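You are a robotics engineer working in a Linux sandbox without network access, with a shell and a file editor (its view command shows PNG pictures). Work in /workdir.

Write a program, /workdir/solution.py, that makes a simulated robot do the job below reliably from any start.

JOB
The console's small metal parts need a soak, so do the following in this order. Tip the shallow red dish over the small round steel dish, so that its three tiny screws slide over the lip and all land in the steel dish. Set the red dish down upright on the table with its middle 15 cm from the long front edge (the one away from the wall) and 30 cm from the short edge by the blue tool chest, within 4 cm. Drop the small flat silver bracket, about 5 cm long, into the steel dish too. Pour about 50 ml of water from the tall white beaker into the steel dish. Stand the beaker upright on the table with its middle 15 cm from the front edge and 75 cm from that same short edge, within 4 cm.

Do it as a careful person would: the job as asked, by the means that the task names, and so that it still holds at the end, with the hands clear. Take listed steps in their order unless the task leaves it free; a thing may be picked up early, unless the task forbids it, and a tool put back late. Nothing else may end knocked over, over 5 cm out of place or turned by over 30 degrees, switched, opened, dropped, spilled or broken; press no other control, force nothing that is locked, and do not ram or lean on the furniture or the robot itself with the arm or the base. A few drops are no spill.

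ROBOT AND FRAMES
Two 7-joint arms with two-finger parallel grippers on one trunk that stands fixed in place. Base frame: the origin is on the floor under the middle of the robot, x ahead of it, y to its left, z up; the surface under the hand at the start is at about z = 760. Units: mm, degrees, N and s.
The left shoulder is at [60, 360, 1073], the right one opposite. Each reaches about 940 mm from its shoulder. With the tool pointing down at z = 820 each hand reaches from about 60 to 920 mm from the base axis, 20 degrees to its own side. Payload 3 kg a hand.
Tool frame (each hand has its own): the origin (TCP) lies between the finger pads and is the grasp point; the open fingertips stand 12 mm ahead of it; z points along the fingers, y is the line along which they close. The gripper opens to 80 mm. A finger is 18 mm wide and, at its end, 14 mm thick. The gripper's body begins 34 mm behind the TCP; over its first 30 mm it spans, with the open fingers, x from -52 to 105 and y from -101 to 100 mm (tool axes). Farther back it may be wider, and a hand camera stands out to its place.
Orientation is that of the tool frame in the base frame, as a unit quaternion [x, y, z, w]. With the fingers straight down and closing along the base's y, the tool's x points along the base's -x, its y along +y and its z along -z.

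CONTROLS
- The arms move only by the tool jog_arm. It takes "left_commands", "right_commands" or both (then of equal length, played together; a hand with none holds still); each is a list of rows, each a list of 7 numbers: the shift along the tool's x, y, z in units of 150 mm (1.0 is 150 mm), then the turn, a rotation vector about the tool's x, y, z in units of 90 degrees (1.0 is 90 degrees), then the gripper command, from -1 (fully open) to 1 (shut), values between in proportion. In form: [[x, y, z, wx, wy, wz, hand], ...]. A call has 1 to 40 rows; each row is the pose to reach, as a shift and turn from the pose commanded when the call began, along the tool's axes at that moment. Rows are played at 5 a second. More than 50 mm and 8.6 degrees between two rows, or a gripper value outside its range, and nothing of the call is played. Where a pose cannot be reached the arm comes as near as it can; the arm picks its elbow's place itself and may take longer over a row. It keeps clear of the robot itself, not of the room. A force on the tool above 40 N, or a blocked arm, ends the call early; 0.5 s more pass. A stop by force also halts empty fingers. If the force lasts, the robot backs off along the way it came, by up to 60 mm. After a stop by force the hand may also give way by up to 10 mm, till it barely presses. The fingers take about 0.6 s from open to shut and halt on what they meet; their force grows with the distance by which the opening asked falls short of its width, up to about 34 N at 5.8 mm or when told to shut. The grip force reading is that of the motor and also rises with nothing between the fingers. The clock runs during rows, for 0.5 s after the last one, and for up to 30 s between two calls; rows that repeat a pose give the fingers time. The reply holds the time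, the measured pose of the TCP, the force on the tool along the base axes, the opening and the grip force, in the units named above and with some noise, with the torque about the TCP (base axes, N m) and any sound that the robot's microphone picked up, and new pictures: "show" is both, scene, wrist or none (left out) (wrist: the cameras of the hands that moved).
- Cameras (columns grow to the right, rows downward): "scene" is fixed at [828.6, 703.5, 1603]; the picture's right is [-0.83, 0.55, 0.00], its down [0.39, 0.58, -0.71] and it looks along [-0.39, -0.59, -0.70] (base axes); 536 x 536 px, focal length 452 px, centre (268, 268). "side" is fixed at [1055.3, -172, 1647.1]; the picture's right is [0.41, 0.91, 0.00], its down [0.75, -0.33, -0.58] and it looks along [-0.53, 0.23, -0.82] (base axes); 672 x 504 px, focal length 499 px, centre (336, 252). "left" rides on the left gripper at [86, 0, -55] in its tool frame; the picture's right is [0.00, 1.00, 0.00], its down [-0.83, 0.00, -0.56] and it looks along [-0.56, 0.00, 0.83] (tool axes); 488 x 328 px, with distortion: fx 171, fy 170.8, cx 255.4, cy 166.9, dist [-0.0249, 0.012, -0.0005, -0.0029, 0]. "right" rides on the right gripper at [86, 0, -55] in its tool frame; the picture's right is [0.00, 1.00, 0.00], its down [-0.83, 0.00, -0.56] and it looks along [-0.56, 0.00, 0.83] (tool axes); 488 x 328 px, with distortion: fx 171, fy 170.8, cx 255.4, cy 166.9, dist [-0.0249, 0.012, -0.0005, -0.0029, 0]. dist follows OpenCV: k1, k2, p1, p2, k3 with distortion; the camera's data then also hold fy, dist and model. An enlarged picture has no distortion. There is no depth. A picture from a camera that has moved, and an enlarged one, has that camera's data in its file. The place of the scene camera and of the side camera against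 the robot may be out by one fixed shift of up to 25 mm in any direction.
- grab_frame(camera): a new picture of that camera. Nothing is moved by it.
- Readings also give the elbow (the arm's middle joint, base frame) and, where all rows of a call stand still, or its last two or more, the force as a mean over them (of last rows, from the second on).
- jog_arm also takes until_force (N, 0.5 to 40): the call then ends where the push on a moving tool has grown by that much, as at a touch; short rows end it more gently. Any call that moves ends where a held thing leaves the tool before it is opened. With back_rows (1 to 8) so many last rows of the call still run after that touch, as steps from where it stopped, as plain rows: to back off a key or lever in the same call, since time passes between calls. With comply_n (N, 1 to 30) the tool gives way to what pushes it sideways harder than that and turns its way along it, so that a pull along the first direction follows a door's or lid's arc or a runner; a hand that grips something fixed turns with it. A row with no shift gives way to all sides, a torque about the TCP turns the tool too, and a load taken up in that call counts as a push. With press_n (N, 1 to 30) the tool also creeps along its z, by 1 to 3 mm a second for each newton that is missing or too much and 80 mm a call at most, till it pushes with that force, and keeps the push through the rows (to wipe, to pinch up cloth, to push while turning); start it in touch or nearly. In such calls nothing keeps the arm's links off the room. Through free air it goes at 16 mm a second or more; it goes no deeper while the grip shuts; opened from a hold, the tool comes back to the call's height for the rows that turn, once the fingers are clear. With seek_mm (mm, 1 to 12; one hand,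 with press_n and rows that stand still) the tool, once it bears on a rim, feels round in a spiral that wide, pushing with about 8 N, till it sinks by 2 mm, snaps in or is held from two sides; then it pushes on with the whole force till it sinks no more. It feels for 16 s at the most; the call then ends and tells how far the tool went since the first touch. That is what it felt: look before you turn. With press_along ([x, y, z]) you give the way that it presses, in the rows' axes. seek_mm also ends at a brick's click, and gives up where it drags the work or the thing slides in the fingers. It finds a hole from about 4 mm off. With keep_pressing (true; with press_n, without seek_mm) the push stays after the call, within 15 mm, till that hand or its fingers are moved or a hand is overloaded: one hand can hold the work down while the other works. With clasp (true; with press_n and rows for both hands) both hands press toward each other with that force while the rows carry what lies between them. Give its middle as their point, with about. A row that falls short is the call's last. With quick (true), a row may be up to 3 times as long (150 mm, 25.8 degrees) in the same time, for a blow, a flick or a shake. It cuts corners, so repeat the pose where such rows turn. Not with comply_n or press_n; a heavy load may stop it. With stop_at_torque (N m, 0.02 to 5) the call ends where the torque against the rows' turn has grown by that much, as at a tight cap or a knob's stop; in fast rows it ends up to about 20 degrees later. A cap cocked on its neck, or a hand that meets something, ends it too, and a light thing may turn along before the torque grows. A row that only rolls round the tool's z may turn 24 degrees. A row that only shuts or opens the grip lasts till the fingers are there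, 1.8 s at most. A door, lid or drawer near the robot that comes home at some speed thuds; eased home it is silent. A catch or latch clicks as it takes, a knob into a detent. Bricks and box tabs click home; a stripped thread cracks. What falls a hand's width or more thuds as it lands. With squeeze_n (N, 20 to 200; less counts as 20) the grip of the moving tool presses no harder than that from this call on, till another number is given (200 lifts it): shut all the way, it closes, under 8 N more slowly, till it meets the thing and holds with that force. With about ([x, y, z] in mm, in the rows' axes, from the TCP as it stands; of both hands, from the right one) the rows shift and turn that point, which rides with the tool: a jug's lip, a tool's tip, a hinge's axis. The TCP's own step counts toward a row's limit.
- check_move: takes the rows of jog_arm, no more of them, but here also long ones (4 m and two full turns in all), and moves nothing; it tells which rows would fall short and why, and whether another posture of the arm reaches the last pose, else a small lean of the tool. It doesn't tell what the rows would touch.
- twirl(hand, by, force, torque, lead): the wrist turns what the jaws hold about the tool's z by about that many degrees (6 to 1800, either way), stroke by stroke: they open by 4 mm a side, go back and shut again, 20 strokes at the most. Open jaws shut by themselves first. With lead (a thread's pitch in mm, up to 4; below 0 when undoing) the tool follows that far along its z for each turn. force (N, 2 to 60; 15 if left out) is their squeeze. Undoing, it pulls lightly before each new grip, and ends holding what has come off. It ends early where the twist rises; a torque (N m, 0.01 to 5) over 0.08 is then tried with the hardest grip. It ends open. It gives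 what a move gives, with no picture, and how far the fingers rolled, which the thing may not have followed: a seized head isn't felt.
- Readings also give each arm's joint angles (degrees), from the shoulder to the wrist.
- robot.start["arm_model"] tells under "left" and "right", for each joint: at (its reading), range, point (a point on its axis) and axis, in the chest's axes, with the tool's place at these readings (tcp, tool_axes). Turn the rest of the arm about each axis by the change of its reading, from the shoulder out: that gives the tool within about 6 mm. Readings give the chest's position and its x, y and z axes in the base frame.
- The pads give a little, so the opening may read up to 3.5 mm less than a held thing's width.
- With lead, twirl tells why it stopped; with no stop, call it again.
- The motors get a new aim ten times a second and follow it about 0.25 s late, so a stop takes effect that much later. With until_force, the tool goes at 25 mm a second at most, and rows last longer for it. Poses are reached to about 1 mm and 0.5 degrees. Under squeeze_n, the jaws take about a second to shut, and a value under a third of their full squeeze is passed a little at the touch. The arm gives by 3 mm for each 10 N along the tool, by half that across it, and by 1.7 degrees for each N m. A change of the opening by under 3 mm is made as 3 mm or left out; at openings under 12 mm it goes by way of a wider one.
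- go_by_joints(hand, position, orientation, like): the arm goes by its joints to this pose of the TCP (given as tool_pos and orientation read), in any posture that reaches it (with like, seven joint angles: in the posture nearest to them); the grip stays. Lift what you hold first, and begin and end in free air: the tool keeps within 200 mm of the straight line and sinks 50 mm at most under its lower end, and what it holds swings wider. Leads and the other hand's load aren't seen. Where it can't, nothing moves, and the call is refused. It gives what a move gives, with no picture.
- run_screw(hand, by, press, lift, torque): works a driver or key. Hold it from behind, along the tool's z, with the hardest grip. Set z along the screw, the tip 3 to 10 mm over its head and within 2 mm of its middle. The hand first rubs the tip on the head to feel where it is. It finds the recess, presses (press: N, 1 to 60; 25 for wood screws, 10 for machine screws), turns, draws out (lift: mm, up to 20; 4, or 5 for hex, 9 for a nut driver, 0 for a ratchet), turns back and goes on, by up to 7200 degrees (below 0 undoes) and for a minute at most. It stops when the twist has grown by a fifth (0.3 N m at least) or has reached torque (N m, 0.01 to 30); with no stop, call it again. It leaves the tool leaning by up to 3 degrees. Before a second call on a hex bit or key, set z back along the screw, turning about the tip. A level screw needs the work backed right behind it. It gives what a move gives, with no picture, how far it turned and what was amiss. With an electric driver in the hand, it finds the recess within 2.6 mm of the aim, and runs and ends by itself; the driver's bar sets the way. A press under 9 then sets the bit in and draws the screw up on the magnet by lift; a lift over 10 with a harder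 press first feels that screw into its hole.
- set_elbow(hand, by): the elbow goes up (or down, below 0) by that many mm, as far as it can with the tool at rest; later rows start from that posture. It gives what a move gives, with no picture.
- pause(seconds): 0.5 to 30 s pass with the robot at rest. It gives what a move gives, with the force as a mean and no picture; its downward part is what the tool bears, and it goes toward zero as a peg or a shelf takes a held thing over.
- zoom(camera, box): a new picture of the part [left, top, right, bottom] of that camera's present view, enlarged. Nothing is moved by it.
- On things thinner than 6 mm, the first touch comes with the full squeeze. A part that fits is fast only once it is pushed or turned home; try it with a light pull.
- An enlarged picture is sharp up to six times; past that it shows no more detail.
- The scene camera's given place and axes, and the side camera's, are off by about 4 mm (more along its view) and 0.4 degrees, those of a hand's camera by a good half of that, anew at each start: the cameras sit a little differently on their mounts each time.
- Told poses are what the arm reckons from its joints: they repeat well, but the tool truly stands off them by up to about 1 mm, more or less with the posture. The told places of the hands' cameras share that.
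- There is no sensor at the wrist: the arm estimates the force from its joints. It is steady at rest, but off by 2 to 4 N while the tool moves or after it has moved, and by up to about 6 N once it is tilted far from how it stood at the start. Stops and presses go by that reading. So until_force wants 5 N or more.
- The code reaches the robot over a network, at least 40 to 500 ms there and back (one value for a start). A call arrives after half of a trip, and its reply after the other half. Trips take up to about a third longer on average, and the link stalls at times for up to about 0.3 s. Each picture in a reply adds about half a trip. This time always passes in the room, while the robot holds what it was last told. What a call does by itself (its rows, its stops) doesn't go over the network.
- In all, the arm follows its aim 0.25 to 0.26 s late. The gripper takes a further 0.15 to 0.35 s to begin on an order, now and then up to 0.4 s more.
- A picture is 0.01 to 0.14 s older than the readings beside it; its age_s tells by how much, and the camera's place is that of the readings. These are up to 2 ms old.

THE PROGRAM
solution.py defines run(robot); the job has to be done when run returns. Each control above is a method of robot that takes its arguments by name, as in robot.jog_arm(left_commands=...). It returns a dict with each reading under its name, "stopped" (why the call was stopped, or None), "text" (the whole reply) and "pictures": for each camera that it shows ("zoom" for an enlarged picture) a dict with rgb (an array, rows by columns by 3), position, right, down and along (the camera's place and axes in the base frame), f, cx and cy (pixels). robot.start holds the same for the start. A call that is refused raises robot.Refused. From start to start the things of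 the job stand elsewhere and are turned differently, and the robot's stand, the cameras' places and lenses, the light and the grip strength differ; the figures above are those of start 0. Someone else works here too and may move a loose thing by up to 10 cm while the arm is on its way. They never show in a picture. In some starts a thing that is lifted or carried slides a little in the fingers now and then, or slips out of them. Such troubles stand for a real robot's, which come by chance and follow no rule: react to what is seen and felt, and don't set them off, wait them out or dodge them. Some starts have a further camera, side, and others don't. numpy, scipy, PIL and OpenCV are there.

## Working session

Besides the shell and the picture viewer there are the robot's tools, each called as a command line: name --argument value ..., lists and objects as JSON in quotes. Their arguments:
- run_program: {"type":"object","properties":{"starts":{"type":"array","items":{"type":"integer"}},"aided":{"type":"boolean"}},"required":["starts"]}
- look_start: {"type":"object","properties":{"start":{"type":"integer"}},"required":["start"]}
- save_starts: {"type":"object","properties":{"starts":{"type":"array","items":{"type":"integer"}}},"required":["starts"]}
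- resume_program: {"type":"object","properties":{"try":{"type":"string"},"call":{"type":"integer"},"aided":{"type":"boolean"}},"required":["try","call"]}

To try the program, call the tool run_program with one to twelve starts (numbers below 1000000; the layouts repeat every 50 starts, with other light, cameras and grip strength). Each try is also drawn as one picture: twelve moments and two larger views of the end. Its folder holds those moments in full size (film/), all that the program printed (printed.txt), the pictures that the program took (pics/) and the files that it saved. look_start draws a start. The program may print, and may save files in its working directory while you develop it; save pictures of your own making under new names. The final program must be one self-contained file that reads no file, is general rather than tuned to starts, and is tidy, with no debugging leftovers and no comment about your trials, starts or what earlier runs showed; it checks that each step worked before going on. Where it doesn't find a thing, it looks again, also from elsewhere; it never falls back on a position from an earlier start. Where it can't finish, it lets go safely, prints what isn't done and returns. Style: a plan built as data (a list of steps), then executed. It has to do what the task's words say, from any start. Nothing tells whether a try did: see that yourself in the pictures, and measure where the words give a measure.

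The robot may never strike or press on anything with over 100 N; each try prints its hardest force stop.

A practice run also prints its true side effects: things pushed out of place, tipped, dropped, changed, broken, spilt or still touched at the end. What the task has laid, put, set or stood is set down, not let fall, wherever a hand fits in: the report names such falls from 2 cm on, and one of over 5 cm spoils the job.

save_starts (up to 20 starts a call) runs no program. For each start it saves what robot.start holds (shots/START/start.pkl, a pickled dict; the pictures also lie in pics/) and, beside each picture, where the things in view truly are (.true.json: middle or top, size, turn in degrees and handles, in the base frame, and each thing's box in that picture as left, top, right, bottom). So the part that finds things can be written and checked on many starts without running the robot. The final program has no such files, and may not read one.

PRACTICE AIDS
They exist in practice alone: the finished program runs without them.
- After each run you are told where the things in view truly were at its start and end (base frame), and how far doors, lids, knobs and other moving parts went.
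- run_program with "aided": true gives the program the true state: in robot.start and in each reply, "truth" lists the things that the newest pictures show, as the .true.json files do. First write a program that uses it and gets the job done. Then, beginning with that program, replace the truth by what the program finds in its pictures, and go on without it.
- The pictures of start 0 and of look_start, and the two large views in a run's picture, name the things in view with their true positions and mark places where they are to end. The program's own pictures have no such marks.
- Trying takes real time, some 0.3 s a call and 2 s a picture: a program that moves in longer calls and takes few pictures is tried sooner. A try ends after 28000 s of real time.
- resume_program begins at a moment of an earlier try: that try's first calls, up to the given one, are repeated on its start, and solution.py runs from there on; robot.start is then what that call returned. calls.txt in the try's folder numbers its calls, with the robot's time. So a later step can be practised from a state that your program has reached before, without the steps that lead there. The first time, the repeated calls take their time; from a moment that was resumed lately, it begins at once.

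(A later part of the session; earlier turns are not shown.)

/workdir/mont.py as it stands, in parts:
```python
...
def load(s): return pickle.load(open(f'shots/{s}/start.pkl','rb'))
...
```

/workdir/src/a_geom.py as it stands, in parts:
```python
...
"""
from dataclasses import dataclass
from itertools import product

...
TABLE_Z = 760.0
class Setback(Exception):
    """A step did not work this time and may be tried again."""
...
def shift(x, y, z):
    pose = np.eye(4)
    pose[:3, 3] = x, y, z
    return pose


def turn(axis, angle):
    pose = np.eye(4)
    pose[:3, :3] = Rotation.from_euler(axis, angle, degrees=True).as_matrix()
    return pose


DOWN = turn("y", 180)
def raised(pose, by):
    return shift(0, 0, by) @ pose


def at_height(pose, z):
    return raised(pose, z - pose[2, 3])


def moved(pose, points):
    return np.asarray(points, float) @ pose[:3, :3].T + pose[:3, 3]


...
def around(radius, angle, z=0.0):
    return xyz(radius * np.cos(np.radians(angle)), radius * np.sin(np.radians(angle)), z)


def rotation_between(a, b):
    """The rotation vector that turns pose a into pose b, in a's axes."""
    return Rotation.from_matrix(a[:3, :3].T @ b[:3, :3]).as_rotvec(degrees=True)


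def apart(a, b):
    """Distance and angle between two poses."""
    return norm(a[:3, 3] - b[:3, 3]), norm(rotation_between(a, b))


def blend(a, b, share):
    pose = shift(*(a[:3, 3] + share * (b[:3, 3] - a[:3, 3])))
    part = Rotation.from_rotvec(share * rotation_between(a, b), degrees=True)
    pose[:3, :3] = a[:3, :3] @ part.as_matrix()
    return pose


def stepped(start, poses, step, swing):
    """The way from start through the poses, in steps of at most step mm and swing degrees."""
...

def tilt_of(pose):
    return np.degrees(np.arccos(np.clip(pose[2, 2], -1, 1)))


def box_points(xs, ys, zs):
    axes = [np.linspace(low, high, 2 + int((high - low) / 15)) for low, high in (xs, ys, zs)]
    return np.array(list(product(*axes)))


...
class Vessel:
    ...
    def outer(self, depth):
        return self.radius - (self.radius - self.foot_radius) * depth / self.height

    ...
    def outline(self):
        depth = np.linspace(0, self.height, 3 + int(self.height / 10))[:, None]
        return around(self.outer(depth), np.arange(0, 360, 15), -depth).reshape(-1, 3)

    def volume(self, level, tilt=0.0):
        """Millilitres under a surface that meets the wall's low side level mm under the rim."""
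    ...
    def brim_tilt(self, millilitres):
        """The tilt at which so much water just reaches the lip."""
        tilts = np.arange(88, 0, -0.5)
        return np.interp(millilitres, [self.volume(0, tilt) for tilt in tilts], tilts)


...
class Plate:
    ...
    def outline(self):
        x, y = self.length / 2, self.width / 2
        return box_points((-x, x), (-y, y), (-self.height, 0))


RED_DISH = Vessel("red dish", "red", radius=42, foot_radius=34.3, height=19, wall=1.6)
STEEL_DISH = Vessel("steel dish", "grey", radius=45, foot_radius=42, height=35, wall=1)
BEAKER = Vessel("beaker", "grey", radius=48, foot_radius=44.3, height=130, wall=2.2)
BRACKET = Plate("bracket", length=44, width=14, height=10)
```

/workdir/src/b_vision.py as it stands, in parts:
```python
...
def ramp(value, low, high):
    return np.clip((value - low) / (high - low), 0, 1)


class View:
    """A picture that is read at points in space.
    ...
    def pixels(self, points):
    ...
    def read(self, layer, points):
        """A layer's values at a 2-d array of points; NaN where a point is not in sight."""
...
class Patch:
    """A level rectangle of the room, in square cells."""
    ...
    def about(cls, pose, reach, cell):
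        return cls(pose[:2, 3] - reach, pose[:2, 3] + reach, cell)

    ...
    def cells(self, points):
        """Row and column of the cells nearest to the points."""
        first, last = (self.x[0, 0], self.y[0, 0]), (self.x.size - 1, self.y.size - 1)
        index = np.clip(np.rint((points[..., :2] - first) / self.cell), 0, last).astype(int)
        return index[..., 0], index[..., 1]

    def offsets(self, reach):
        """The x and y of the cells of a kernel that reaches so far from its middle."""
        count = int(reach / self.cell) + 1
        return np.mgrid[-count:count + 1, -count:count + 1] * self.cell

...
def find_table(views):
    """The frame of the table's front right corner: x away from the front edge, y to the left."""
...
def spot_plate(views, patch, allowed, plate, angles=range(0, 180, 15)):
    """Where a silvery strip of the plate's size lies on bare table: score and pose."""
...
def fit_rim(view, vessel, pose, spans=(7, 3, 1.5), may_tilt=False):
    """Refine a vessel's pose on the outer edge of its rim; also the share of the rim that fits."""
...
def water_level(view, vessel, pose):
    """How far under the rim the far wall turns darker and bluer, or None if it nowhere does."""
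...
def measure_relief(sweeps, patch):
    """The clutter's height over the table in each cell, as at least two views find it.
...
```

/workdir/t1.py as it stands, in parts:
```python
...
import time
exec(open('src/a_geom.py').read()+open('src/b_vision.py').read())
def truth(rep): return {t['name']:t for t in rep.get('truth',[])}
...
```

View /workdir/v/a.png

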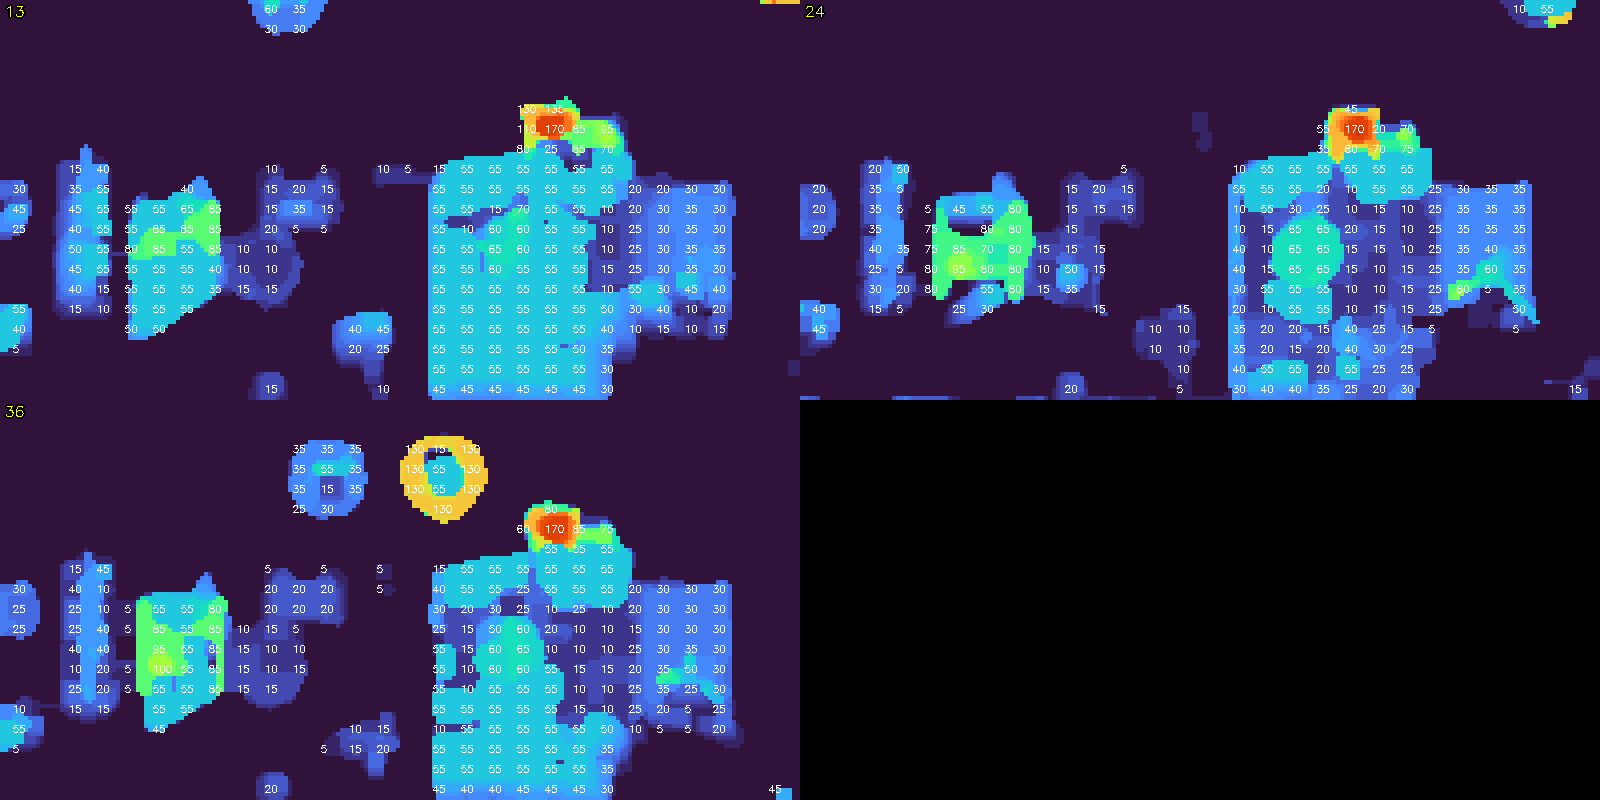

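```bash
cd /workdir && python - <<'E'
s=open('src/a_geom.py').read()
s=s.replace("2 + int((high - low) / 15)","2 + int((high - low) / 12)")
s=s.replace('''def tilt_of(pose):''','''def standing(pose, thing):
    """The thing upright on the table under the pose."""
    heading = np.degrees(np.arctan2(pose[1, 0], pose[0, 0]))
    return shift(*pose[:2, 3], TABLE_Z + thing.height) @ turn("z", heading)


def gap(a, b):
    """The level distance between two poses."""
    return norm(a[:2, 3] - b[:2, 3])


def tilt_of(pose):''')
s=s.replace('''def box_points(xs, ys, zs):
    axes = [np.linspace(low, high, 2 + int((high - low) / 12)) for low, high in (xs, ys, zs)]
    return np.array(list(product(*axes)))''','''def box_points(*spans):
    """Points on the faces of a box, given by its spans along x, y and z."""
    axes = [np.linspace(low, high, 2 + int((high - low) / 12)) for low, high in spans]
    points = np.array(list(product(*axes)))
    return points[(points[..., None] == spans).any(axis=(1, 2))]''')
open('src/a_geom.py','w').write(s)
E
cat > src/c_hand.py <<'E'

# ---------------------------------------------------------------- the hands

CAMERA = (86.0, 0.0, -55.0)
HAND_BODY = np.vstack([
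    box_points((-26, 26), (-101, 101), (-100, -35)),    # gripper
    box_points((-52, -26), (-20, 20), (-100, -35)),     # its connector
    box_points((26, 105), (-22, 22), (-110, -46)),      # camera
    box_points((-55, 55), (-55, 55), (-270, -115)),     # wrist
])


class Hand:
    """One arm with its gripper and camera. grasp is the pose of its load in the tool frame."""

    def __init__(self, robot, side):
        self.robot, self.side, self.reply = robot, side, robot.start
        self.outward = 1 if side == "left" else -1
        self.shoulder = shift(60, 360 * self.outward, 1073)
        self.rest = shift(450, 480 * self.outward, 1140) @ turn("z", -85 * self.outward) @ DOWN
        self.pose = self.measured()
        self.aperture = 80.0
        self.load = self.grasp = None

    def reading(self, name):
        return self.reply[f"{self.side}_{name}"]

    def measured(self):
        pose = shift(*self.reading("tool_pos"))
        pose[:3, :3] = Rotation.from_quat(self.reading("orientation")).as_matrix()
        return pose

    def hull(self, aperture=None):
        """Points on the hand and its load in the tool frame, leaving out the fingertips."""
        half = (self.aperture if aperture is None else aperture) / 2 + 17
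        parts = [HAND_BODY, box_points((-9, 9), (-half, half), (-35, -2))]
        if self.load:
            parts.append(moved(self.grasp, self.load.outline()))
        return np.vstack(parts)

    def strain(self, pose):
        """By how many mm the pose stretches or folds the arm beyond what is easy."""
        wrist = moved(pose, (0, 0, -210)) - self.shoulder[:3, 3]
        return max(norm(wrist) - 750, 340 - norm(wrist[:2]), 0)

    def commands(self, way):
        rows, last = [], np.zeros(3)
        for pose in way:
            short = rotation_between(self.pose, pose)
            long = short * (1 - 360 / max(norm(short), 1e-9))
            last = short if norm(short - last) <= norm(long - last) else long
            offset = moved(inv(self.pose), pose[:3, 3])
            rows.append(np.r_[offset / 150, last / 90, 1 - self.aperture / 40].tolist())
        return {f"{self.side}_commands": rows}

    def first_miss(self, way):
        """The index of the first pose of the way that the arm falls short of, or None."""
        try:
            text = self.robot.check_move(**self.commands(way))["text"]
        except self.robot.Refused:
            return 0
        if "every row is in reach" in text:
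            return None
        rows = re.findall(r"rows? (\d+)", text)
        return min(map(int, rows), default=1) - 1

    def play(self, rows, **options):
        """Go through the poses at five a second; returns why the arm stopped early, or None."""
        for first in range(0, len(rows), 40):
            part = rows[first:first + 40]
            self.reply = self.robot.jog_arm(**self.commands(part), **options)
            distance, angle = apart(part[-1], self.measured())
            on_track = not self.reply["stopped"] and distance < 4 and angle < 1.5
            self.pose = blend(part[-1], self.measured(), 0.3 if on_track else 1)
            if self.reply["stopped"]:
                break
        if self.load and self.reading("opening") < 0.8:
            raise Setback(f"the {self.load.name} left the fingers")
        return self.reply["stopped"]

    def move(self, *poses, step=40.0, swing=8.0):
        stopped = self.play(stepped(self.pose, poses, step, swing))
        if stopped:
            raise Setback(stopped)

    def feel(self, pose, slack):
        """Move gently until something is touched; whether the pose is then within slack."""
        for force in (6, 9):
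            self.play(stepped(self.pose, [pose], 4, 2), until_force=force)
            if apart(self.pose, pose)[0] < slack:
                return True
        return False

    def grip(self, aperture):
        self.aperture = aperture
        self.play([self.pose] * 4)
        return self.reading("opening")

    def swing_to(self, pose):
        """Go to the pose in whatever posture reaches it; whether there is one."""
        orientation = Rotation.from_matrix(pose[:3, :3]).as_quat()
        try:
            self.reply = self.robot.go_by_joints(hand=self.side, position=pose[:3, 3].tolist(),
                                                 orientation=orientation.tolist())
        except self.robot.Refused:
            return False
        self.pose = self.measured()
        return not self.reply["stopped"]

    def look(self):
        picture = self.robot.grab_frame(camera=self.side)["pictures"][self.side]
        return View(picture, self.measured(), self.reading("opening"))

    def zoom(self, view, points):
        """An enlarged view of where the points lie in this camera's present view."""
        where = view.pixels(points)
        low = np.clip(where.min(axis=0) - 8, 0, view.size - 30)
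        high = np.clip(where.max(axis=0) + 8, low + 30, view.size)
        reply = self.robot.zoom(camera=self.side, box=np.r_[low, high].astype(int).tolist())
        return View(reply["pictures"]["zoom"], view.tool, view.opening)


def camera_at(eye, heading, pitch):
    """The tool pose that puts its camera at eye; with more pitch it looks more steeply down."""
    return shift(*eye) @ turn("z", heading) @ DOWN @ turn("y", pitch) @ inv(shift(*CAMERA))


# ---------------------------------------------------------------- the bench

MARGINS = (5, 10, 15, 20, 30)


class Bench:
    """What is known of the table and the things on it, and the hands' ways among them."""

    def __init__(self, robot):
        self.hands = [Hand(robot, "right"), Hand(robot, "left")]
        self.patch = Patch(*WORKSPACE, 5.0)
        self.relief = np.full((self.patch.x.size, self.patch.y.size), 200.0)
        self.table = None
        self.places = {}
        self.water = None

    def footprint(self, thing, pose, extra):
        x, y, _ = np.moveaxis(abs(moved(inv(standing(pose, thing)), self.patch.points(0))), -1, 0)
        if isinstance(thing, Vessel):
            return np.hypot(x, y) < thing.radius + extra
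        return (x < thing.length / 2 + extra) & (y < thing.width / 2 + extra)

    def covers(self, leave_out):
        """For each margin, the heights above which a point is that far from everything."""
        heights = self.relief
        for thing, pose in self.places.items():
            if thing is not leave_out:
                heights = np.maximum(heights, self.footprint(thing, pose, 1) * thing.height)
        return {margin: TABLE_Z + 0.6 * margin + ndimage.grey_dilation(
            heights, footprint=np.hypot(*self.patch.offsets(margin)) <= margin + 1)
            for margin in MARGINS}

    def lift_needed(self, cover, hull, poses):
        """By how much the poses have to rise for the hull to stay above the cover."""
        points = np.vstack([moved(pose, hull) for pose in poses])
        return (cover[self.patch.cells(points)] - points[:, 2]).max()

    def crowding(self, covers, hull, poses):
        """Nothing for poses well clear of everything, up to one for each margin they are within."""
        return sum(ramp(self.lift_needed(cover, hull, poses), 0, 6) for cover in covers.values())

    def routes(self, hand, goal, cover):
        """Ways up, across and down to the goal that stay above the cover, lowest first."""
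        start, hull = hand.pose, hand.hull()
        level = max(start[2, 3], goal[2, 3])
        ends = at_height(start, level), at_height(goal, level)
        across = np.cross((0, 0, 1), goal[:3, 3] - start[:3, 3]) / max(gap(start, goal), 1)
        spins = (0, 180) if apart(start, goal)[1] > 80 else (0,)
        found = []
        for aside, spin in product((0, 70, -70, 140, -140), spins):
            via = shift(*aside * across) @ blend(*ends, 0.5)
            via[:3, :3] = turn("z", spin)[:3, :3] @ via[:3, :3]
            way = [ends[0], via, ends[1]]
            lift = max(self.lift_needed(cover, hull, stepped(ends[0], way, 20, 10)), 0)
            cost = lift + abs(aside) / 4 + spin / 20 + hand.strain(via)
            found.append((cost, [*(raised(pose, lift) for pose in way), goal]))
        return [way for _, way in sorted(found, key=itemgetter(0))]

    def approach(self, hand, options):
        """Of the (cost, way) options take the cheapest in reach, go to its first pose, return it."""
        cover = self.covers(hand.load)[20]
        pace = {"step": 22, "swing": 6} if hand.load else {}
        for _, way in sorted(options, key=itemgetter(0))[:40]:
            for route in self.routes(hand, way[0], cover)[:4]:
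                miss = hand.first_miss(route + way[1:])
                if miss is None:
                    hand.move(*route, **pace)
                    return way
                if miss >= len(route):
                    break
        raise Setback(f"the {hand.side} hand finds no clear way within its reach")

    def withdraw(self, hand):
        """Take an empty hand to its rest, from where it overlooks the middle of the table."""
        if apart(hand.pose, hand.rest)[0] > 10:
            self.approach(hand, [(0, [hand.rest])])

    def hand_for(self, *poses):
        """The hand nearest to the poses; the other one makes room for it."""
        near, far = sorted(self.hands, key=lambda hand: sum(gap(hand.shoulder, p) for p in poses))
        self.withdraw(far)
        return near

    def allowed(self, thing, patch):
        """The cells where the thing may be: on the table and not where another one is."""
        points = patch.points(TABLE_Z)
        free = (moved(inv(self.table), points)[..., :2] > 10).all(axis=-1)
        for other, pose in self.places.items():
            if other is not thing and isinstance(other, Vessel):
                free &= norm(points[..., :2] - pose[:2, 3], axis=-1) > other.radius
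        return free

    def sight(self, hand, thing):
        """Look for the thing near its last place without moving; the close view of it, or None."""
        wide = hand.look()
        patch = Patch.about(self.places[thing], 200, 2.0)
        spot = spot_vessel if isinstance(thing, Vessel) else spot_plate
        first, pose = spot([wide], patch, self.allowed(thing, patch), thing)
        note("spot", hand.side, thing.name, first, pose[:3, 3])
        if first < 0.1:
            return None
        close = hand.zoom(wide, moved(pose, thing.outline() * (1.1 if isinstance(thing, Vessel) else 2.2)))
        if isinstance(thing, Vessel):
            pose, score = fit_rim(close, thing, pose)
            ray = pose[:3, 3] - close.eye
            note("  rim z", pose[2, 3] - TABLE_Z - thing.height)
            pose = shift(*close.eye + ray * (TABLE_Z + thing.height - close.eye[2]) / ray[2])
        else:
            score, pose = spot_plate([close], Patch.about(pose, 55, 0.5), 1, thing, range(0, 180, 2))
        note("  fit", score, pose[:3, 3], error(thing, pose))
        if score < 0.3:
            return None
        self.places[thing] = pose
        return close

    def inspect(self, hand, thing, height=230):
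        """Sight the thing from right above it."""
        x, y, z = self.places[thing][:3, 3]
        options = []
        for heading, (pitch, back) in product(range(-90, 91, 30), ((18, 0), (5, 40), (-10, 140))):
            pose = camera_at((x, y, z + height) - around(back, heading), heading, pitch)
            options.append((back + hand.strain(pose) + apart(hand.pose, pose)[1] / 5, [pose]))
        self.approach(hand, options)
        return self.sight(hand, thing)

    def find(self, thing):
        """Look for the thing from further and further above its last place, with a free hand."""
        free = [hand for hand in self.hands if not hand.load]
        hand = self.hand_for(self.places[thing]) if len(free) > 1 else free[0]
        if not any(self.inspect(hand, thing, height) for height in (230, 330)):
            raise Setback(f"the {thing.name} is not to be seen")

E
cat > src/d_job.py <<'E'

# ---------------------------------------------------------------- the steps

def survey(bench):
    """Find the table, the things of the job and the heights of the clutter."""
    wide = []
    for hand in bench.hands:
        bench.approach(hand, [(0, [camera_at((410, 290 * hand.outward, 1260), 0, 20)])])
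        wide.append(hand.look())
    bench.table = find_table(wide)
    if bench.table is None:
        raise Setback("the table's edges are not to be seen")
    note("table", bench.table[:2, 3], bench.table[1, 0], error("table", bench.table))
    sweeps = []
    for hand, stations in zip(bench.hands[::-1], (range(670, 1111, 110), range(610, 169, -110))):
        sweeps.append([])
        for station in stations:
            eyes = [moved(bench.table, (depth, station, 420)) for depth in range(280, 99, -20)]
            poses = [camera_at(eye, 0, 12) for eye in eyes]
            bench.approach(hand, [(hand.strain(pose) + rank, [pose]) for rank, pose in enumerate(poses)])
            sweeps[-1].append(hand.look())
    views = wide + sum(sweeps, [])
    patch = Patch(*WORKSPACE, 2.5)
    bench.places = {}
    relief = measure_relief(sweeps, bench.patch)
    for thing in (STEEL_DISH, BEAKER, RED_DISH, BRACKET):
        spot = spot_vessel if isinstance(thing, Vessel) else spot_plate
        score, pose = spot(views, patch, bench.allowed(thing, patch), thing)
        note("survey", thing.name, score, pose[:2, 3], error(thing, pose))
        bench.places[thing] = pose
        relief[bench.footprint(thing, pose, 12) & (relief < thing.height + 40)] = 0
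    bench.relief = relief * (moved(inv(bench.table), bench.patch.points(0))[..., :2] > 0).all(axis=-1)
    stash("relief", bench.relief)


def rim_grasps(vessel):
    """Pinches of the rim: cost, tool pose in the vessel's frame, frame of its lip, aperture."""
    deep = vessel.height > 60
    for heading, side, pitch in product(range(-150, 151, 15), (1, -1), (0, -10, -20, 12, 25)):
        depth = 24 - 0.42 * abs(pitch) if deep else -1 - 0.1 * abs(pitch)
        radius = vessel.outer(max(depth, 0)) - 1.4
        for lean in (vessel.flare,) if deep else (vessel.flare - 4, vessel.flare - 10):
            frame = turn("z", heading)
            tool = (frame @ shift(0, side * radius, -depth) @ turn("x", -side * lean)
                    @ DOWN @ turn("y", pitch))
            lip = frame if deep else frame @ turn("z", -90 * side)
            yield abs(pitch) / 15 + (vessel.flare - lean) / 5, tool, lip, 30 if deep else 18


def plate_grasps(plate):
    """Grips across or along the plate: cost, tool pose in its frame, that frame, aperture."""
    for heading, pitch, roll in product((0, 90, 180, 270), (0, 20, -20), (0, 6, -6)):
        width = plate.length if heading % 180 else plate.width
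        tool = turn("z", heading) @ turn("x", roll) @ DOWN @ turn("y", pitch)
        tips = moved(tool, list(product((-9, 9), (-width / 2 - 20, width / 2 + 20), (12,))))
        tool = raised(tool, 1 - plate.height - tips[:, 2].min())
        yield width / 40 + abs(pitch) / 20 + abs(roll) * width / 60, tool, np.eye(4), width + 18


def fit_load(hand):
    """Where the hand's camera puts the held vessel's rim in the tool frame, or None."""
    view = hand.look()
    pose, share = fit_rim(view, hand.load, view.tool @ hand.grasp, (10, 6, 3, 1.5), may_tilt=True)
    seen = inv(view.tool) @ pose
    note("load", share, moved(inv(hand.grasp), seen[:3, 3]), rotation_between(hand.grasp, seen),
         error(hand.load, view.tool @ hand.grasp), hand.reading("opening"))
    return seen if share > 0.4 else None


def pick_up(bench, thing, bound_for):
    """Take hold of the thing and lift it, unless it is held already; returns the hand."""
    for hand in bench.hands:
        if hand.load is thing:
            return hand
    for _ in range(4):
        place = bench.places[thing]
        hand = bench.hand_for(place, place, bound_for)
        covers, options, grasps = bench.covers(thing), [], {}
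        for cost, tool, frame, aperture in (rim_grasps if isinstance(thing, Vessel) else plate_grasps)(thing):
            pose = place @ tool
            way = [raised(pose, 55) @ shift(0, 0, -30), pose @ shift(0, 0, -30), pose]
            cost += (bench.crowding(covers, hand.hull(aperture), way[1:]) + hand.strain(pose) / 15
                     + apart(pose, DOWN)[1] / 90)
            options.append((cost, way))
            grasps[id(way)] = tool, frame, aperture, cost
        way = bench.approach(hand, options)
        tool, frame, aperture, cost = grasps[id(way)]
        note("grasp", hand.side, cost, min(c for c, _ in options), Rotation.from_matrix((way[-1] @ DOWN)[:3, :3]).as_euler("ZXY", degrees=True))
        hand.grip(aperture)
        if not bench.sight(hand, thing):
            bench.find(thing)
            continue
        if apart(place, bench.places[thing])[1] > 90:
            bench.places[thing] = bench.places[thing] @ turn("z", 180)
        if max(apart(place, bench.places[thing])) < 10:
            break
    else:
        raise Setback(f"the {thing.name} does not stay where it was seen")
    pose = bench.places[thing] @ tool
    hand.move(pose @ shift(0, 0, -45 if thing is BEAKER else -25), step=20)
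    if not hand.feel(pose, 3.5):
        raise Setback(f"the hand met something on its way down to the {thing.name}")
    width = hand.grip(0)
    note("shut", width, hand.pose[:3, 3], hand.reading("force"), hand.reading("joint angles"))
    if width < 1:
        raise Setback(f"the fingers missed the {thing.name}")
    hand.load, hand.grasp = thing, inv(tool) @ frame
    if isinstance(thing, Vessel):
        fit_load(hand)
    hand.move(raised(hand.pose, 16), step=4)
    if isinstance(thing, Vessel):
        fit_load(hand)
    return hand


def lip_over(vessel, target, heading, tilt):
    """The vessel's pose when tilted with its lip at the target's rim height, short of its middle."""
    return (shift(*target[:3, 3]) @ turn("z", heading) @ shift(-10, 0, 0) @ turn("y", tilt)
            @ shift(-vessel.radius, 0, 0))


def tipping_way(bench, hand, into, heading, tilts, cover):
    """Tool poses that tilt the load over another vessel, each as low as the cover allows."""
    hull = hand.hull()
    poses = [lip_over(hand.load, bench.places[into], heading, tilt) @ inv(hand.grasp) for tilt in tilts]
    return [raised(pose, bench.lift_needed(cover, hull, [pose])) for pose in poses]


def lean_over(bench, hand, into, ready, full):
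    """Bring the load's lip over a vessel, tilted by ready, from a side with room to go on to full."""
    covers, hull, options, headings = bench.covers(hand.load), hand.hull(), [], {}
    tilts = np.linspace(0, full, 9)
    for heading in range(-180, 180, 15):
        way = tipping_way(bench, hand, into, heading, tilts, covers[10])
        lip = moved(way[-1] @ hand.grasp, (hand.load.radius, 0, 0))
        way[0] = raised(way[0], 10)
        cost = (lip[2] / 4 + bench.crowding(covers, HAND_BODY, way) + max(map(hand.strain, way)) / 15
                + apart(way[0], DOWN)[1] / 60)
        options.append((cost, way))
        headings[id(way)] = heading
    heading = headings[id(bench.approach(hand, options))]
    note("heading", heading)
    hand.move(*tipping_way(bench, hand, into, heading, np.linspace(0, ready, 14)[1:], covers[15]), step=20)
    for looker in bench.hands:
        saved = bench.places[into]
        bench.sight(looker, into)
        bench.places[into] = saved
    fit_load(hand)
    return heading


def tip(bench, source, into):
    hand = pick_up(bench, source, bench.places[into])
    heading = lean_over(bench, hand, into, 45, 110)
    covers = bench.covers(source)
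    hand.move(*tipping_way(bench, hand, into, heading, [*np.linspace(48, 110, 28), 110, 110, 110], covers[10]))
    note("tipped", hand.pose[:3, 3], hand.reading("joint angles"))
    fit_load(hand)
    hand.move(*tipping_way(bench, hand, into, heading, np.linspace(105, 0, 18), covers[20]), step=25)
    bench.inspect(hand, into)


def set_down(bench, thing, where):
    goal = bench.table @ shift(*where, thing.height)
    hand = pick_up(bench, thing, goal)
    covers, hull, options = bench.covers(thing), hand.hull(), []
    for heading in range(0, 360, 15):
        pose = goal @ turn("z", heading) @ inv(hand.grasp)
        cost = (bench.crowding(covers, hull, [raised(pose, 15)]) + hand.strain(pose) / 15
                + apart(pose, DOWN)[1] / 90)
        options.append((cost, [raised(pose, 20), pose]))
    way = bench.approach(hand, options)
    fit_load(hand)
    if not hand.feel(raised(way[-1], -3), 8):
        raise Setback(f"the {thing.name} met something above the table")
    note("down", hand.pose[2, 3] - way[-1][2, 3], hand.reading("force"), hand.reply["stopped"])
    bench.places[thing], hand.load = standing(goal, thing), None
    hand.grip(20)
    hand.move(hand.pose @ shift(0, 0, -50), step=12)
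    bench.inspect(hand, thing)


def drop(bench, thing, into):
    hand = pick_up(bench, thing, bench.places[into])
    covers, hull, options = bench.covers(thing), hand.hull(), []
    for heading in range(-120, 121, 15):
        pose = raised(bench.places[into], 16) @ turn("z", heading) @ DOWN
        cost = (bench.crowding(covers, HAND_BODY, [pose]) + hand.strain(pose) / 15
                + apart(pose, hand.pose)[1] / 90)
        options.append((cost, [raised(pose, 45), pose]))
    way = bench.approach(hand, options)
    bench.sight(hand, into)
    pose = way[-1].copy()
    pose[:2, 3] = bench.places[into][:2, 3]
    hand.move(raised(pose, 5), step=15)
    hand.feel(raised(pose, -18 if hand.reading("opening") < 25 else 0), 4)
    hand.load = None
    del bench.places[thing]
    hand.grip(hand.reading("opening") + 12)
    hand.move(raised(hand.pose, 40), step=15)
    bench.inspect(hand, into)


def gauge(bench, hand, vessel):
    place, levels = bench.places[vessel], []
    options = []
    for heading in range(-90, 91, 15):
        pose = camera_at(place[:3, 3] - around(85, heading, -125), heading, 0)
        options.append((hand.strain(pose) + abs(heading) / 5, [pose]))
    bench.approach(hand, options)
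    view = bench.sight(hand, vessel)
    pose, share = fit_rim(view, vessel, bench.places[vessel])
    level = water_level(view, vessel, pose)
    note("level", level, vessel.volume(level))
    return vessel.volume(level)


def pour(bench, source, into, millilitres):
    hand = bench.hands[1]
    bench.withdraw(bench.hands[0])
    bench.water = gauge(bench, hand, source)
    hand = pick_up(bench, source, bench.places[source])
    first, last = source.brim_tilt(bench.water), source.brim_tilt(bench.water - millilitres)
    heading = lean_over(bench, hand, into, first - 5, last + 5)
    covers = bench.covers(source)
    tilts = [first - 4] * 4 + [last] * 20 + [first - 2, first - 8]
    hand.move(*tipping_way(bench, hand, into, heading, tilts, covers[10]))
    note("poured", first, last, hand.pose[:3, 3], hand.reading("joint angles"))
    hand.move(*tipping_way(bench, hand, into, heading, np.linspace(first - 10, 0, 12), covers[15]), step=20)
    fit_load(hand)


def finish(bench):
    note("POURED", bench.water - gauge(bench, bench.hands[1], BEAKER))
    bench.inspect(bench.hands[1], STEEL_DISH)
    for hand in bench.hands:
        bench.withdraw(hand)


PLAN = [
    ("look over the table", survey, {}),
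    ("tip the screws into the steel dish", tip, {"source": RED_DISH, "into": STEEL_DISH}),
    ("set the red dish down", set_down, {"thing": RED_DISH, "where": (150, 300)}),
    ("drop the bracket into the steel dish", drop, {"thing": BRACKET, "into": STEEL_DISH}),
    ("pour 50 ml into the steel dish", pour,
     {"source": BEAKER, "into": STEEL_DISH, "millilitres": 50}),
    ("stand the beaker on the table", set_down, {"thing": BEAKER, "where": (150, 750)}),
    ("take the hands away", finish, {}),
]


def run(robot):
    bench = Bench(robot)
    for words, step, arguments in PLAN:
        note("==", words)
        step(bench, **arguments)
E
sed -i 's/^from dataclasses import dataclass/import re\nfrom dataclasses import dataclass/; s/^from itertools import product/from itertools import product\nfrom operator import itemgetter/' src/a_geom.py
cat > dev/wrap.py <<'E'


# ---- development wrapper
import pickle, traceback
np.set_printoptions(precision=1, suppress=True, linewidth=200)
_LOG, _NOTES, _STASH, _TRUTH = [], [], {}, {}
_NAMES = {RED_DISH: 'screw dish', STEEL_DISH: 'steel rinse dish', BEAKER: 'water beaker', BRACKET: 'drive bracket', 'table': 'work table'}
def note(*a):
    t = next((r['time_s'] for n, k, r in _LOG[::-1] if 'time_s' in r), 0)
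    _NOTES.append('[%d %.0fs] ' % (len(_LOG) - 1, t) + ' '.join('%.2f' % v if isinstance(v, (float, np.floating)) else str(v) for v in a))
def stash(k, v): _STASH[k] = v
def error(thing, pose):
    t = _TRUTH.get(_NAMES[thing])
    if not t: return ''
    if thing == 'table': return 'err %s' % (pose[:2, 3] - (np.array(t['centre'][:2]) - [520, 870]))
    o = 'err %s' % (moved(pose, (0, 0, -thing.height / 2)) - t['centre'])
    if thing is BRACKET: o += ' %.0f deg' % ((np.degrees(np.arctan2(pose[1, 0], pose[0, 0])) - t['yaw'] + 90) % 180 - 90)
    return o + ' tilt %.0f/%s' % (tilt_of(pose), t.get('tilt'))
class _Rec:
    def __init__(s, r):
        s.r = r; s.start = r.start; s.Refused = r.Refused; s.add('start', {}, r.start)
    def add(s, n, kw, rep):
        _LOG.append((n, kw, rep)); _TRUTH.update({t['name']: t for t in rep.get('truth') or []})
        if rep.get('stopped'): note('STOP', rep['stopped'][:110])
        for l in rep.get('text', '').split('\n'):
            if 'sound' in l or 'heard' in l: note('SOUND', l)
    def __getattr__(s, n):
        def f(**kw):
            try: rep = getattr(s.r, n)(**kw)
            except s.Refused as e:
                _LOG.append((n, kw, {'text': 'refused ' + str(e)})); note('REFUSED', n, e); raise
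            s.add(n, kw, rep); return rep
        return f
_run = run
def run(robot):
    try: _run(_Rec(robot))
    except Exception:
        note(traceback.format_exc()); print(traceback.format_exc()[-400:])
    pickle.dump((_LOG, _STASH), open('log.pkl', 'wb')); open('notes.txt', 'w').write('\n'.join(_NOTES) + '\n')
E
cat > mk.sh <<'E'
#!/bin/bash
cd /workdir; cat src/*.py dev/wrap.py "$@" > solution.py; python -c "import solution"
E
chmod +x mk.sh; ./mk.sh
```

```text
(no output)
```

run_program --starts '[0]' --aided true

```text
start 0: the program ran to its end; ended at 125 s after 84 calls; force stops 0; side effects: none; picture: runs/009_start0/film.png
truly, at the start (base frame, mm): screw dish middle [790.0, -140.0, 770.0], turned -90.0 degrees; steel rinse dish middle [513.0, 9.0, 778.0], turned -165.0 degrees; work table middle [830.0, 300.0, 383.0], turned -90.0 degrees; drive bracket middle [640.0, 10.0, 765.0], turned -82.0 degrees; water beaker middle [449.0, 449.0, 825.0], turned -136.0 degrees; alcohol bottle cap middle [624.0, 222.0, 924.0], turned -89.0 degrees; soldering station power key middle [740.0, -222.0, 846.0], slid to -0.0 (shut 0.0, open 2.0); flux bottle nozzle cap middle [630.0, 284.0, 857.0], turned -90.0 degrees; soldering iron lead middle [630.0, -256.0, 769.0]; temperature dial middle [782.0, -274.0, 853.0], turned to -120.0 degrees (shut -120.0, open 120.0); isopropyl alcohol bottle middle [624.0, 222.0, 844.0], turned -89.0 degrees; practice board middle [705.0, -95.0, 770.0], turned -90.0 degrees; soldering station middle [770.0, -250.0, 802.0], turned -90.0 degrees; flux bottle middle [630.0, 284.0, 803.0], turned -90.0 degrees; soldering iron middle [757.0, -365.0, 800.0], turned 0.0 degrees; console front cover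 middle [680.0, 201.0, 785.0], turned -90.0 degrees
truly, at the end (base frame, mm): screw dish middle [472.0, -266.0, 770.0], turned -119.0 degrees; steel rinse dish middle [513.0, 9.0, 778.0], turned -165.0 degrees; case screw middle [523.0, 14.0, 766.0], turned -106.0 degrees; case screw middle [510.0, 1.0, 766.0], turned -71.0 degrees; case screw middle [513.0, -16.0, 766.0], turned -71.0 degrees; work table middle [830.0, 300.0, 383.0], turned -90.0 degrees; drive bracket middle [734.0, -8.0, 765.0], turned -149.0 degrees; water beaker middle [449.0, 449.0, 825.0], turned -136.0 degrees; practice board middle [705.0, -95.0, 770.0], turned -90.0 degrees; console front cover middle [680.0, 201.0, 785.0], turned -90.0 degrees; cooling fan rotor middle [775.0, 163.0, 813.0], turned to -0.0 degrees (shut 0.0, open 360.0); isopropyl alcohol bottle middle [624.0, 222.0, 844.0], turned -89.0 degrees; dusting brush middle [918.0, -9.0, 769.0], turned -81.0 degrees; opened games console middle [824.0, 196.0, 794.0], turned -90.0 degrees; keycap puller middle [891.0, 7.0, 780.0], turned -81.0 degrees; alcohol bottle cap middle [624.0, 222.0, 924.0], turned -89.0 degrees
truly, parts that move: soldering station power key slides from 0 (shut) to 2 (open) mm: -0 at the start, -0 to -0 on the way, -0 at the end; temperature dial turns from -120 (shut) to 120 (open) degrees: -120 at the start, -120 to -120 on the way, -120 at the end; cooling fan rotor turns from 0 (shut) to 360 (open) degrees: -0 at the start, -0 to -0 on the way, -0 at the end; near box latch turns from 0 (shut) to 90 (open) degrees: -0 at the start, -0 to -0 on the way, -0 at the end; resistor box lid turns from 0 (shut) to 105 (open) degrees: -0 at the start, -0 to -0 on the way, -0 at the end; brass wool slides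 from 0 (shut) to 12 (open) mm: -0 at the start, -0 to -0 on the way, -0 at the end; fume extractor key slides from 0 (shut) to 2 (open) mm: -0 at the start, -0 to -0 on the way, -0 at the end
run
    try: _run(_Rec(robot))
         ~~~~^^^^^^^^^^^^^
  File "solution.py", line 978, in run
    step(bench, **arguments)
    ~~~~^^^^^^^^^^^^^^^^^^^^
  File "solution.py", line 906, in drop
    hand = pick_up(bench, thing, bench.places[into])
  File "solution.py", line 828, in pick_up
    raise Setback(f"the fingers missed the {thing.name}")
<run_path>.Setback: the fingers missed the bracket
```

```bash
cd /workdir && wc -l src/*.py && head -n -14 runs/009*/notes.txt; tail -n 14 runs/009*/calls.txt | cut -c1-200
```

```text
  173 src/a_geom.py
  290 src/b_vision.py
  259 src/c_hand.py
  256 src/d_job.py
  978 total
[0 0s] == look over the table
[6 4s] table [ 322.  -567.7] 0.00 err [12.   2.3]
[36 30s] survey steel dish 0.68 [515.  10.] err [ 2.   1.  -0.5] tilt 0/0
[36 30s] survey beaker 0.06 [452.5 455. ] err [3.5 6.  0. ] tilt 0/0
[36 30s] survey red dish 0.57 [ 790.  -137.5] err [ 0.   2.5 -0.5] tilt 0/0
[36 30s] survey bracket 0.56 [642.5  10. ] err [2.5 0.  0. ] -8 deg tilt 0/0
[36 30s] == tip the screws into the steel dish
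[40 58s] grasp right 5.34 5.34 [ 30.  -18.1  -0. ]
[42 60s] spot right red dish 0.74 [ 790.  -139.5  779. ]
[43 60s]   rim z -1.20
[43 60s]   fit 0.90 [ 790.4 -139.7  779. ] err [ 0.4  0.3 -0.5] tilt 0/0
[46 66s] shut 4.10 [ 770.  -104.5  780.2] [0.9, -1.5, 3.7] [21.8, 59.1, 1.8, 70.8, -25.9, 50.7, 9.2]
[47 66s] load 0.64 [ 0.6  1.7 -3.8] [0.5 0.3 0. ] err [ 0.5 -0.7  0.8] tilt 0/1 4.10
[49 67s] load 0.66 [-4.3 -1.3 -1.5] [-0.5  2.4  0.1] err [ 0.8 -1.1  1.5] tilt 0/4 3.80
[51 73s] heading -90
[53 76s] spot right steel dish 0.37 [515.  10. 795.]
[54 76s]   rim z -1.29
[54 76s]   fit 0.76 [514.7   9.6 795. ] err [ 1.7  0.6 -0.5] tilt 0/0
[55 76s] spot left steel dish 0.14 [521.  10. 795.]
[56 76s]   rim z 5.78
[56 76s]   fit 0.68 [519.3   3.6 795. ] err [ 6.3 -5.4 -0.5] tilt 0/0
[57 76s] load 0.71 [  3.2   5.1 -11.1] [ 4.1 -4.2  0.2] err [ 0.1 -3.1  0.1] tilt 45/49 3.80
[58 83s] tipped [514.9  -9.  903.3] [-56.9, 97.9, 74.2, 134.5, 17.7, 12.9, -34.8]
[59 83s] load 0.58 [ 1.8  3.3 -9.1] [ 5.4 -2.3  0.2] err [-0.3 -1.8 -1.8] tilt 110/114 3.80
[63 91s] spot right steel dish 0.78 [515.   8. 795.]
[64 91s]   rim z -1.40
[64 91s]   fit 0.99 [515.1   8.4 795. ] err [ 2.1 -0.6 -0.5] tilt 0/0
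[64 91s] == set the red dish down
[67 96s] load 0.67 [-9.8 -3.7  0.1] [-1.6  2.6  0.5] err [ 0.1 -1.4  3.2] tilt 0/4 3.80
[68 99s] STOP stopped in row 6 (right hand): the force on the tool changed by as much as was asked; the commanded pose now l
[68 99s] down 0.70 [-0.8, 0.7, 2.9] stopped in row 6 (right hand): the force on the tool changed by as much as was asked; the commanded pose now lies on the row's line, as far along as the tool got
[73 104s] spot right red dish 0.93 [ 474.  -267.7  779. ]
[74 104s]   rim z -1.78
[74 104s]   fit 0.98 [ 474.  -266.9  779. ] err [ 2.  -0.9 -0.5] tilt 0/0
[74 104s] == drop the bracket into the steel dish
[78 116s] grasp left 2.35 2.35 [90.  0. -0.]
[80 118s] spot left bracket 0.46 [636.5  12.  770. ]
[81 118s]   fit 0.42 [637.5  11.  770. ] err [-2.5  1.   0. ] 0 deg tilt 0/0
71 101.8 s check_move
72 104.0 s jog_arm
73 104.1 s grab_frame
74 104.3 s zoom
75 104.5 s check_move
76 108.9 s jog_arm
77 109.1 s check_move
78 116.2 s jog_arm
79 118.4 s jog_arm
80 118.4 s grab_frame
81 118.7 s zoom
82 121.6 s jog_arm
83 123.6 s jog_arm
84 125.3 s jog_arm
```

View /workdir/runs/009_start0/film.png

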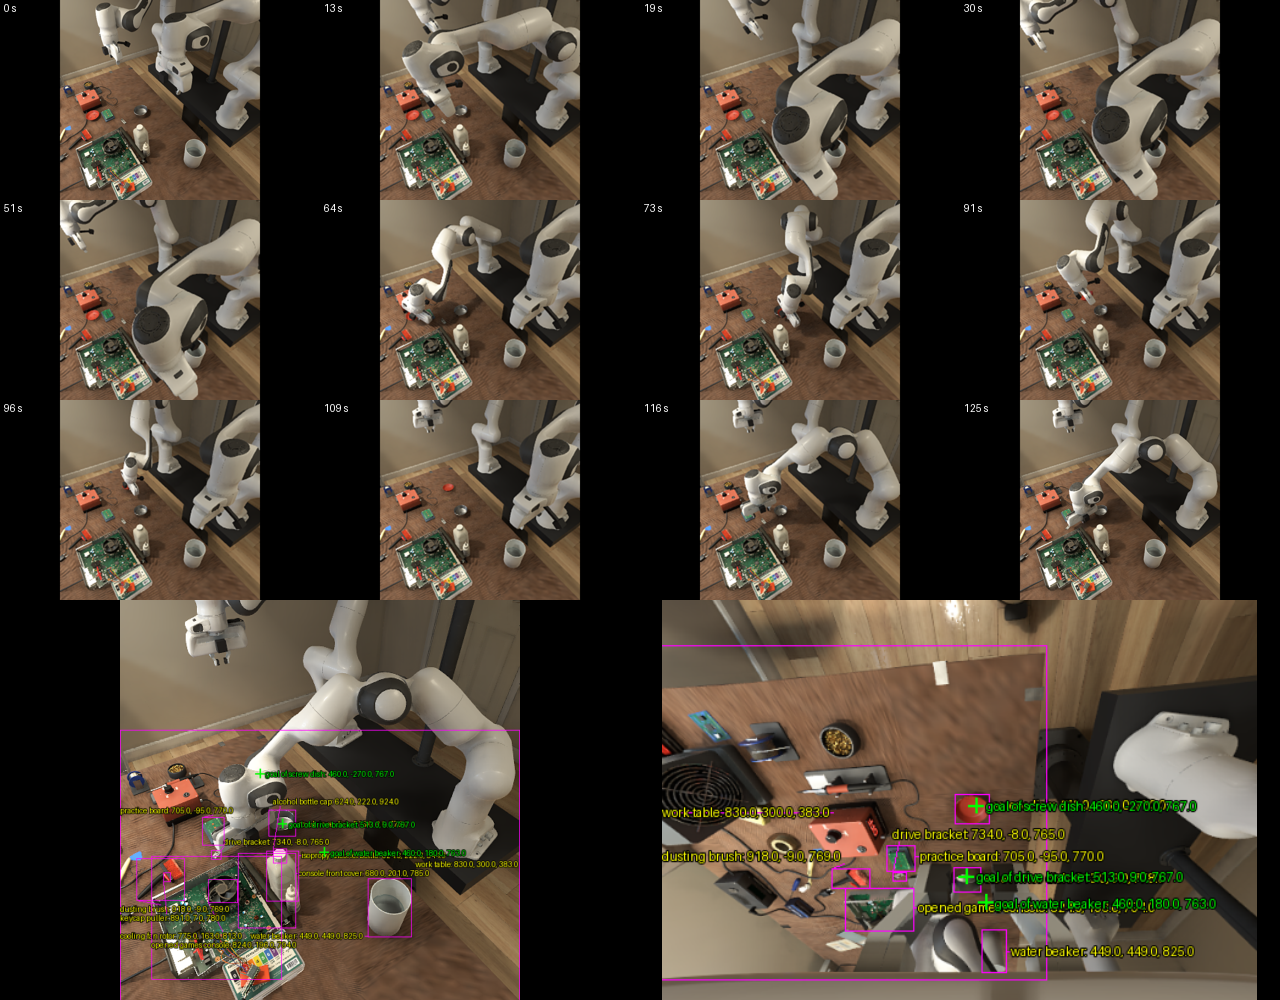

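```bash
cd /workdir && cat > dev/x1.py <<'E'
def _run(robot):
    import pickle
    h=Hand(robot,'left'); h.aperture=32
    for k in range(9):
        h.look(); t=_TRUTH.get('drive bracket'); print(h.reply['time_s'],h.pose[:3,3],h.reading('force'),t and (t['centre'],t['yaw']))
        if k<8: h.move(raised(h.pose,-10))
E
./mk.sh dev/x1.py
```

```text
(no output)
```

resume_program --try "009_start0" --call 79 --aided true

```text
start 0: the program ran to its end; ended at 126 s after 17 calls; force stops 0; side effects: none; picture: runs/010_start0/film.png
truly, at the start (base frame, mm): screw dish middle [790.0, -140.0, 770.0], turned -90.0 degrees; steel rinse dish middle [513.0, 9.0, 778.0], turned -165.0 degrees; work table middle [830.0, 300.0, 383.0], turned -90.0 degrees; drive bracket middle [640.0, 10.0, 765.0], turned -82.0 degrees; water beaker middle [449.0, 449.0, 825.0], turned -136.0 degrees; alcohol bottle cap middle [624.0, 222.0, 924.0], turned -89.0 degrees; soldering station power key middle [740.0, -222.0, 846.0], slid to -0.0 (shut 0.0, open 2.0); flux bottle nozzle cap middle [630.0, 284.0, 857.0], turned -90.0 degrees; soldering iron lead middle [630.0, -256.0, 769.0]; temperature dial middle [782.0, -274.0, 853.0], turned to -120.0 degrees (shut -120.0, open 120.0); isopropyl alcohol bottle middle [624.0, 222.0, 844.0], turned -89.0 degrees; practice board middle [705.0, -95.0, 770.0], turned -90.0 degrees; soldering station middle [770.0, -250.0, 802.0], turned -90.0 degrees; flux bottle middle [630.0, 284.0, 803.0], turned -90.0 degrees; soldering iron middle [757.0, -365.0, 800.0], turned 0.0 degrees; console front cover middle [680.0, 201.0, 785.0], turned -90.0 degrees
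truly, at the end (base frame, mm): screw dish middle [472.0, -266.0, 770.0], turned -119.0 degrees; steel rinse dish middle [513.0, 9.0, 778.0], turned -165.0 degrees; work table middle [830.0, 300.0, 383.0], turned -90.0 degrees; drive bracket middle [733.0, -11.0, 765.0], turned -168.0 degrees; water beaker middle [449.0, 449.0, 825.0], turned -136.0 degrees; practice board middle [705.0, -95.0, 770.0], turned -90.0 degrees; console front cover middle [680.0, 201.0, 785.0], turned -90.0 degrees; cooling fan rotor middle [775.0, 163.0, 813.0], turned to -0.0 degrees (shut 0.0, open 360.0); isopropyl alcohol bottle middle [624.0, 222.0, 844.0], turned -89.0 degrees; dusting brush middle [918.0, -9.0, 769.0], turned -81.0 degrees; keycap puller middle [891.0, 7.0, 780.0], turned -81.0 degrees; opened games console middle [824.0, 196.0, 794.0], turned -90.0 degrees; alcohol bottle cap middle [624.0, 222.0, 924.0], turned -89.0 degrees; soldering station power key middle [740.0, -222.0, 846.0], slid to -0.0 (shut 0.0, open 2.0); soldering iron lead middle [630.0, -256.0, 769.0]; flux bottle middle [630.0, 284.0, 803.0], turned -90.0 degrees
truly, parts that move: soldering station power key slides from 0 (shut) to 2 (open) mm: -0 at the start, -0 to -0 on the way, -0 at the end; temperature dial turns from -120 (shut) to 120 (open) degrees: -120 at the start, -120 to -120 on the way, -120 at the end; cooling fan rotor turns from 0 (shut) to 360 (open) degrees: -0 at the start, -0 to -0 on the way, -0 at the end; near box latch turns from 0 (shut) to 90 (open) degrees: -0 at the start, -0 to -0 on the way, -0 at the end; resistor box lid turns from 0 (shut) to 105 (open) degrees: -0 at the start, -0 to -0 on the way, -0 at the end; brass wool slides from 0 (shut) to 12 (open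) mm: -0 at the start, -0 to -0 on the way, -0 at the end; fume extractor key slides from 0 (shut) to 2 (open) mm: -0 at the start, -0 to -0 on the way, -0 at the end
118.4 [641.6  10.7 857. ] [-0.8, -0.9, 0.7] ([640.0, 10.0, 765.0], -82.0)
119.3 [641.6  10.7 847.1] [-1.8, -0.2, 0.5] ([640.0, 10.0, 765.0], -82.0)
120.2 [641.6  10.6 837.2] [-0.8, 0.0, 1.1] ([640.0, 10.0, 765.0], -82.0)
121.2 [641.7  10.7 827.2] [-0.6, -0.4, 0.6] ([691.0, 0.0, 765.0], -142.0)
122.1 [641.8  10.5 817.3] [-0.5, 1.1, 1.9] ([733.0, -11.0, 765.0], -168.0)
123.0 [641.7  10.4 807.2] [-1.3, 2.6, -0.7] ([733.0, -11.0, 765.0], -168.0)
123.9 [641.7  10.3 797.3] [-1.5, 0.4, 0.3] ([733.0, -11.0, 765.0], -168.0)
124.9 [641.6  10.2 787.3] [-0.8, 0.6, 0.2] ([733.0, -11.0, 765.0], -168.0)
125.8 [641.6  10.2 777.3] [-1.4, 0.5, 0.9] ([733.0, -11.0, 765.0], -168.0)
```

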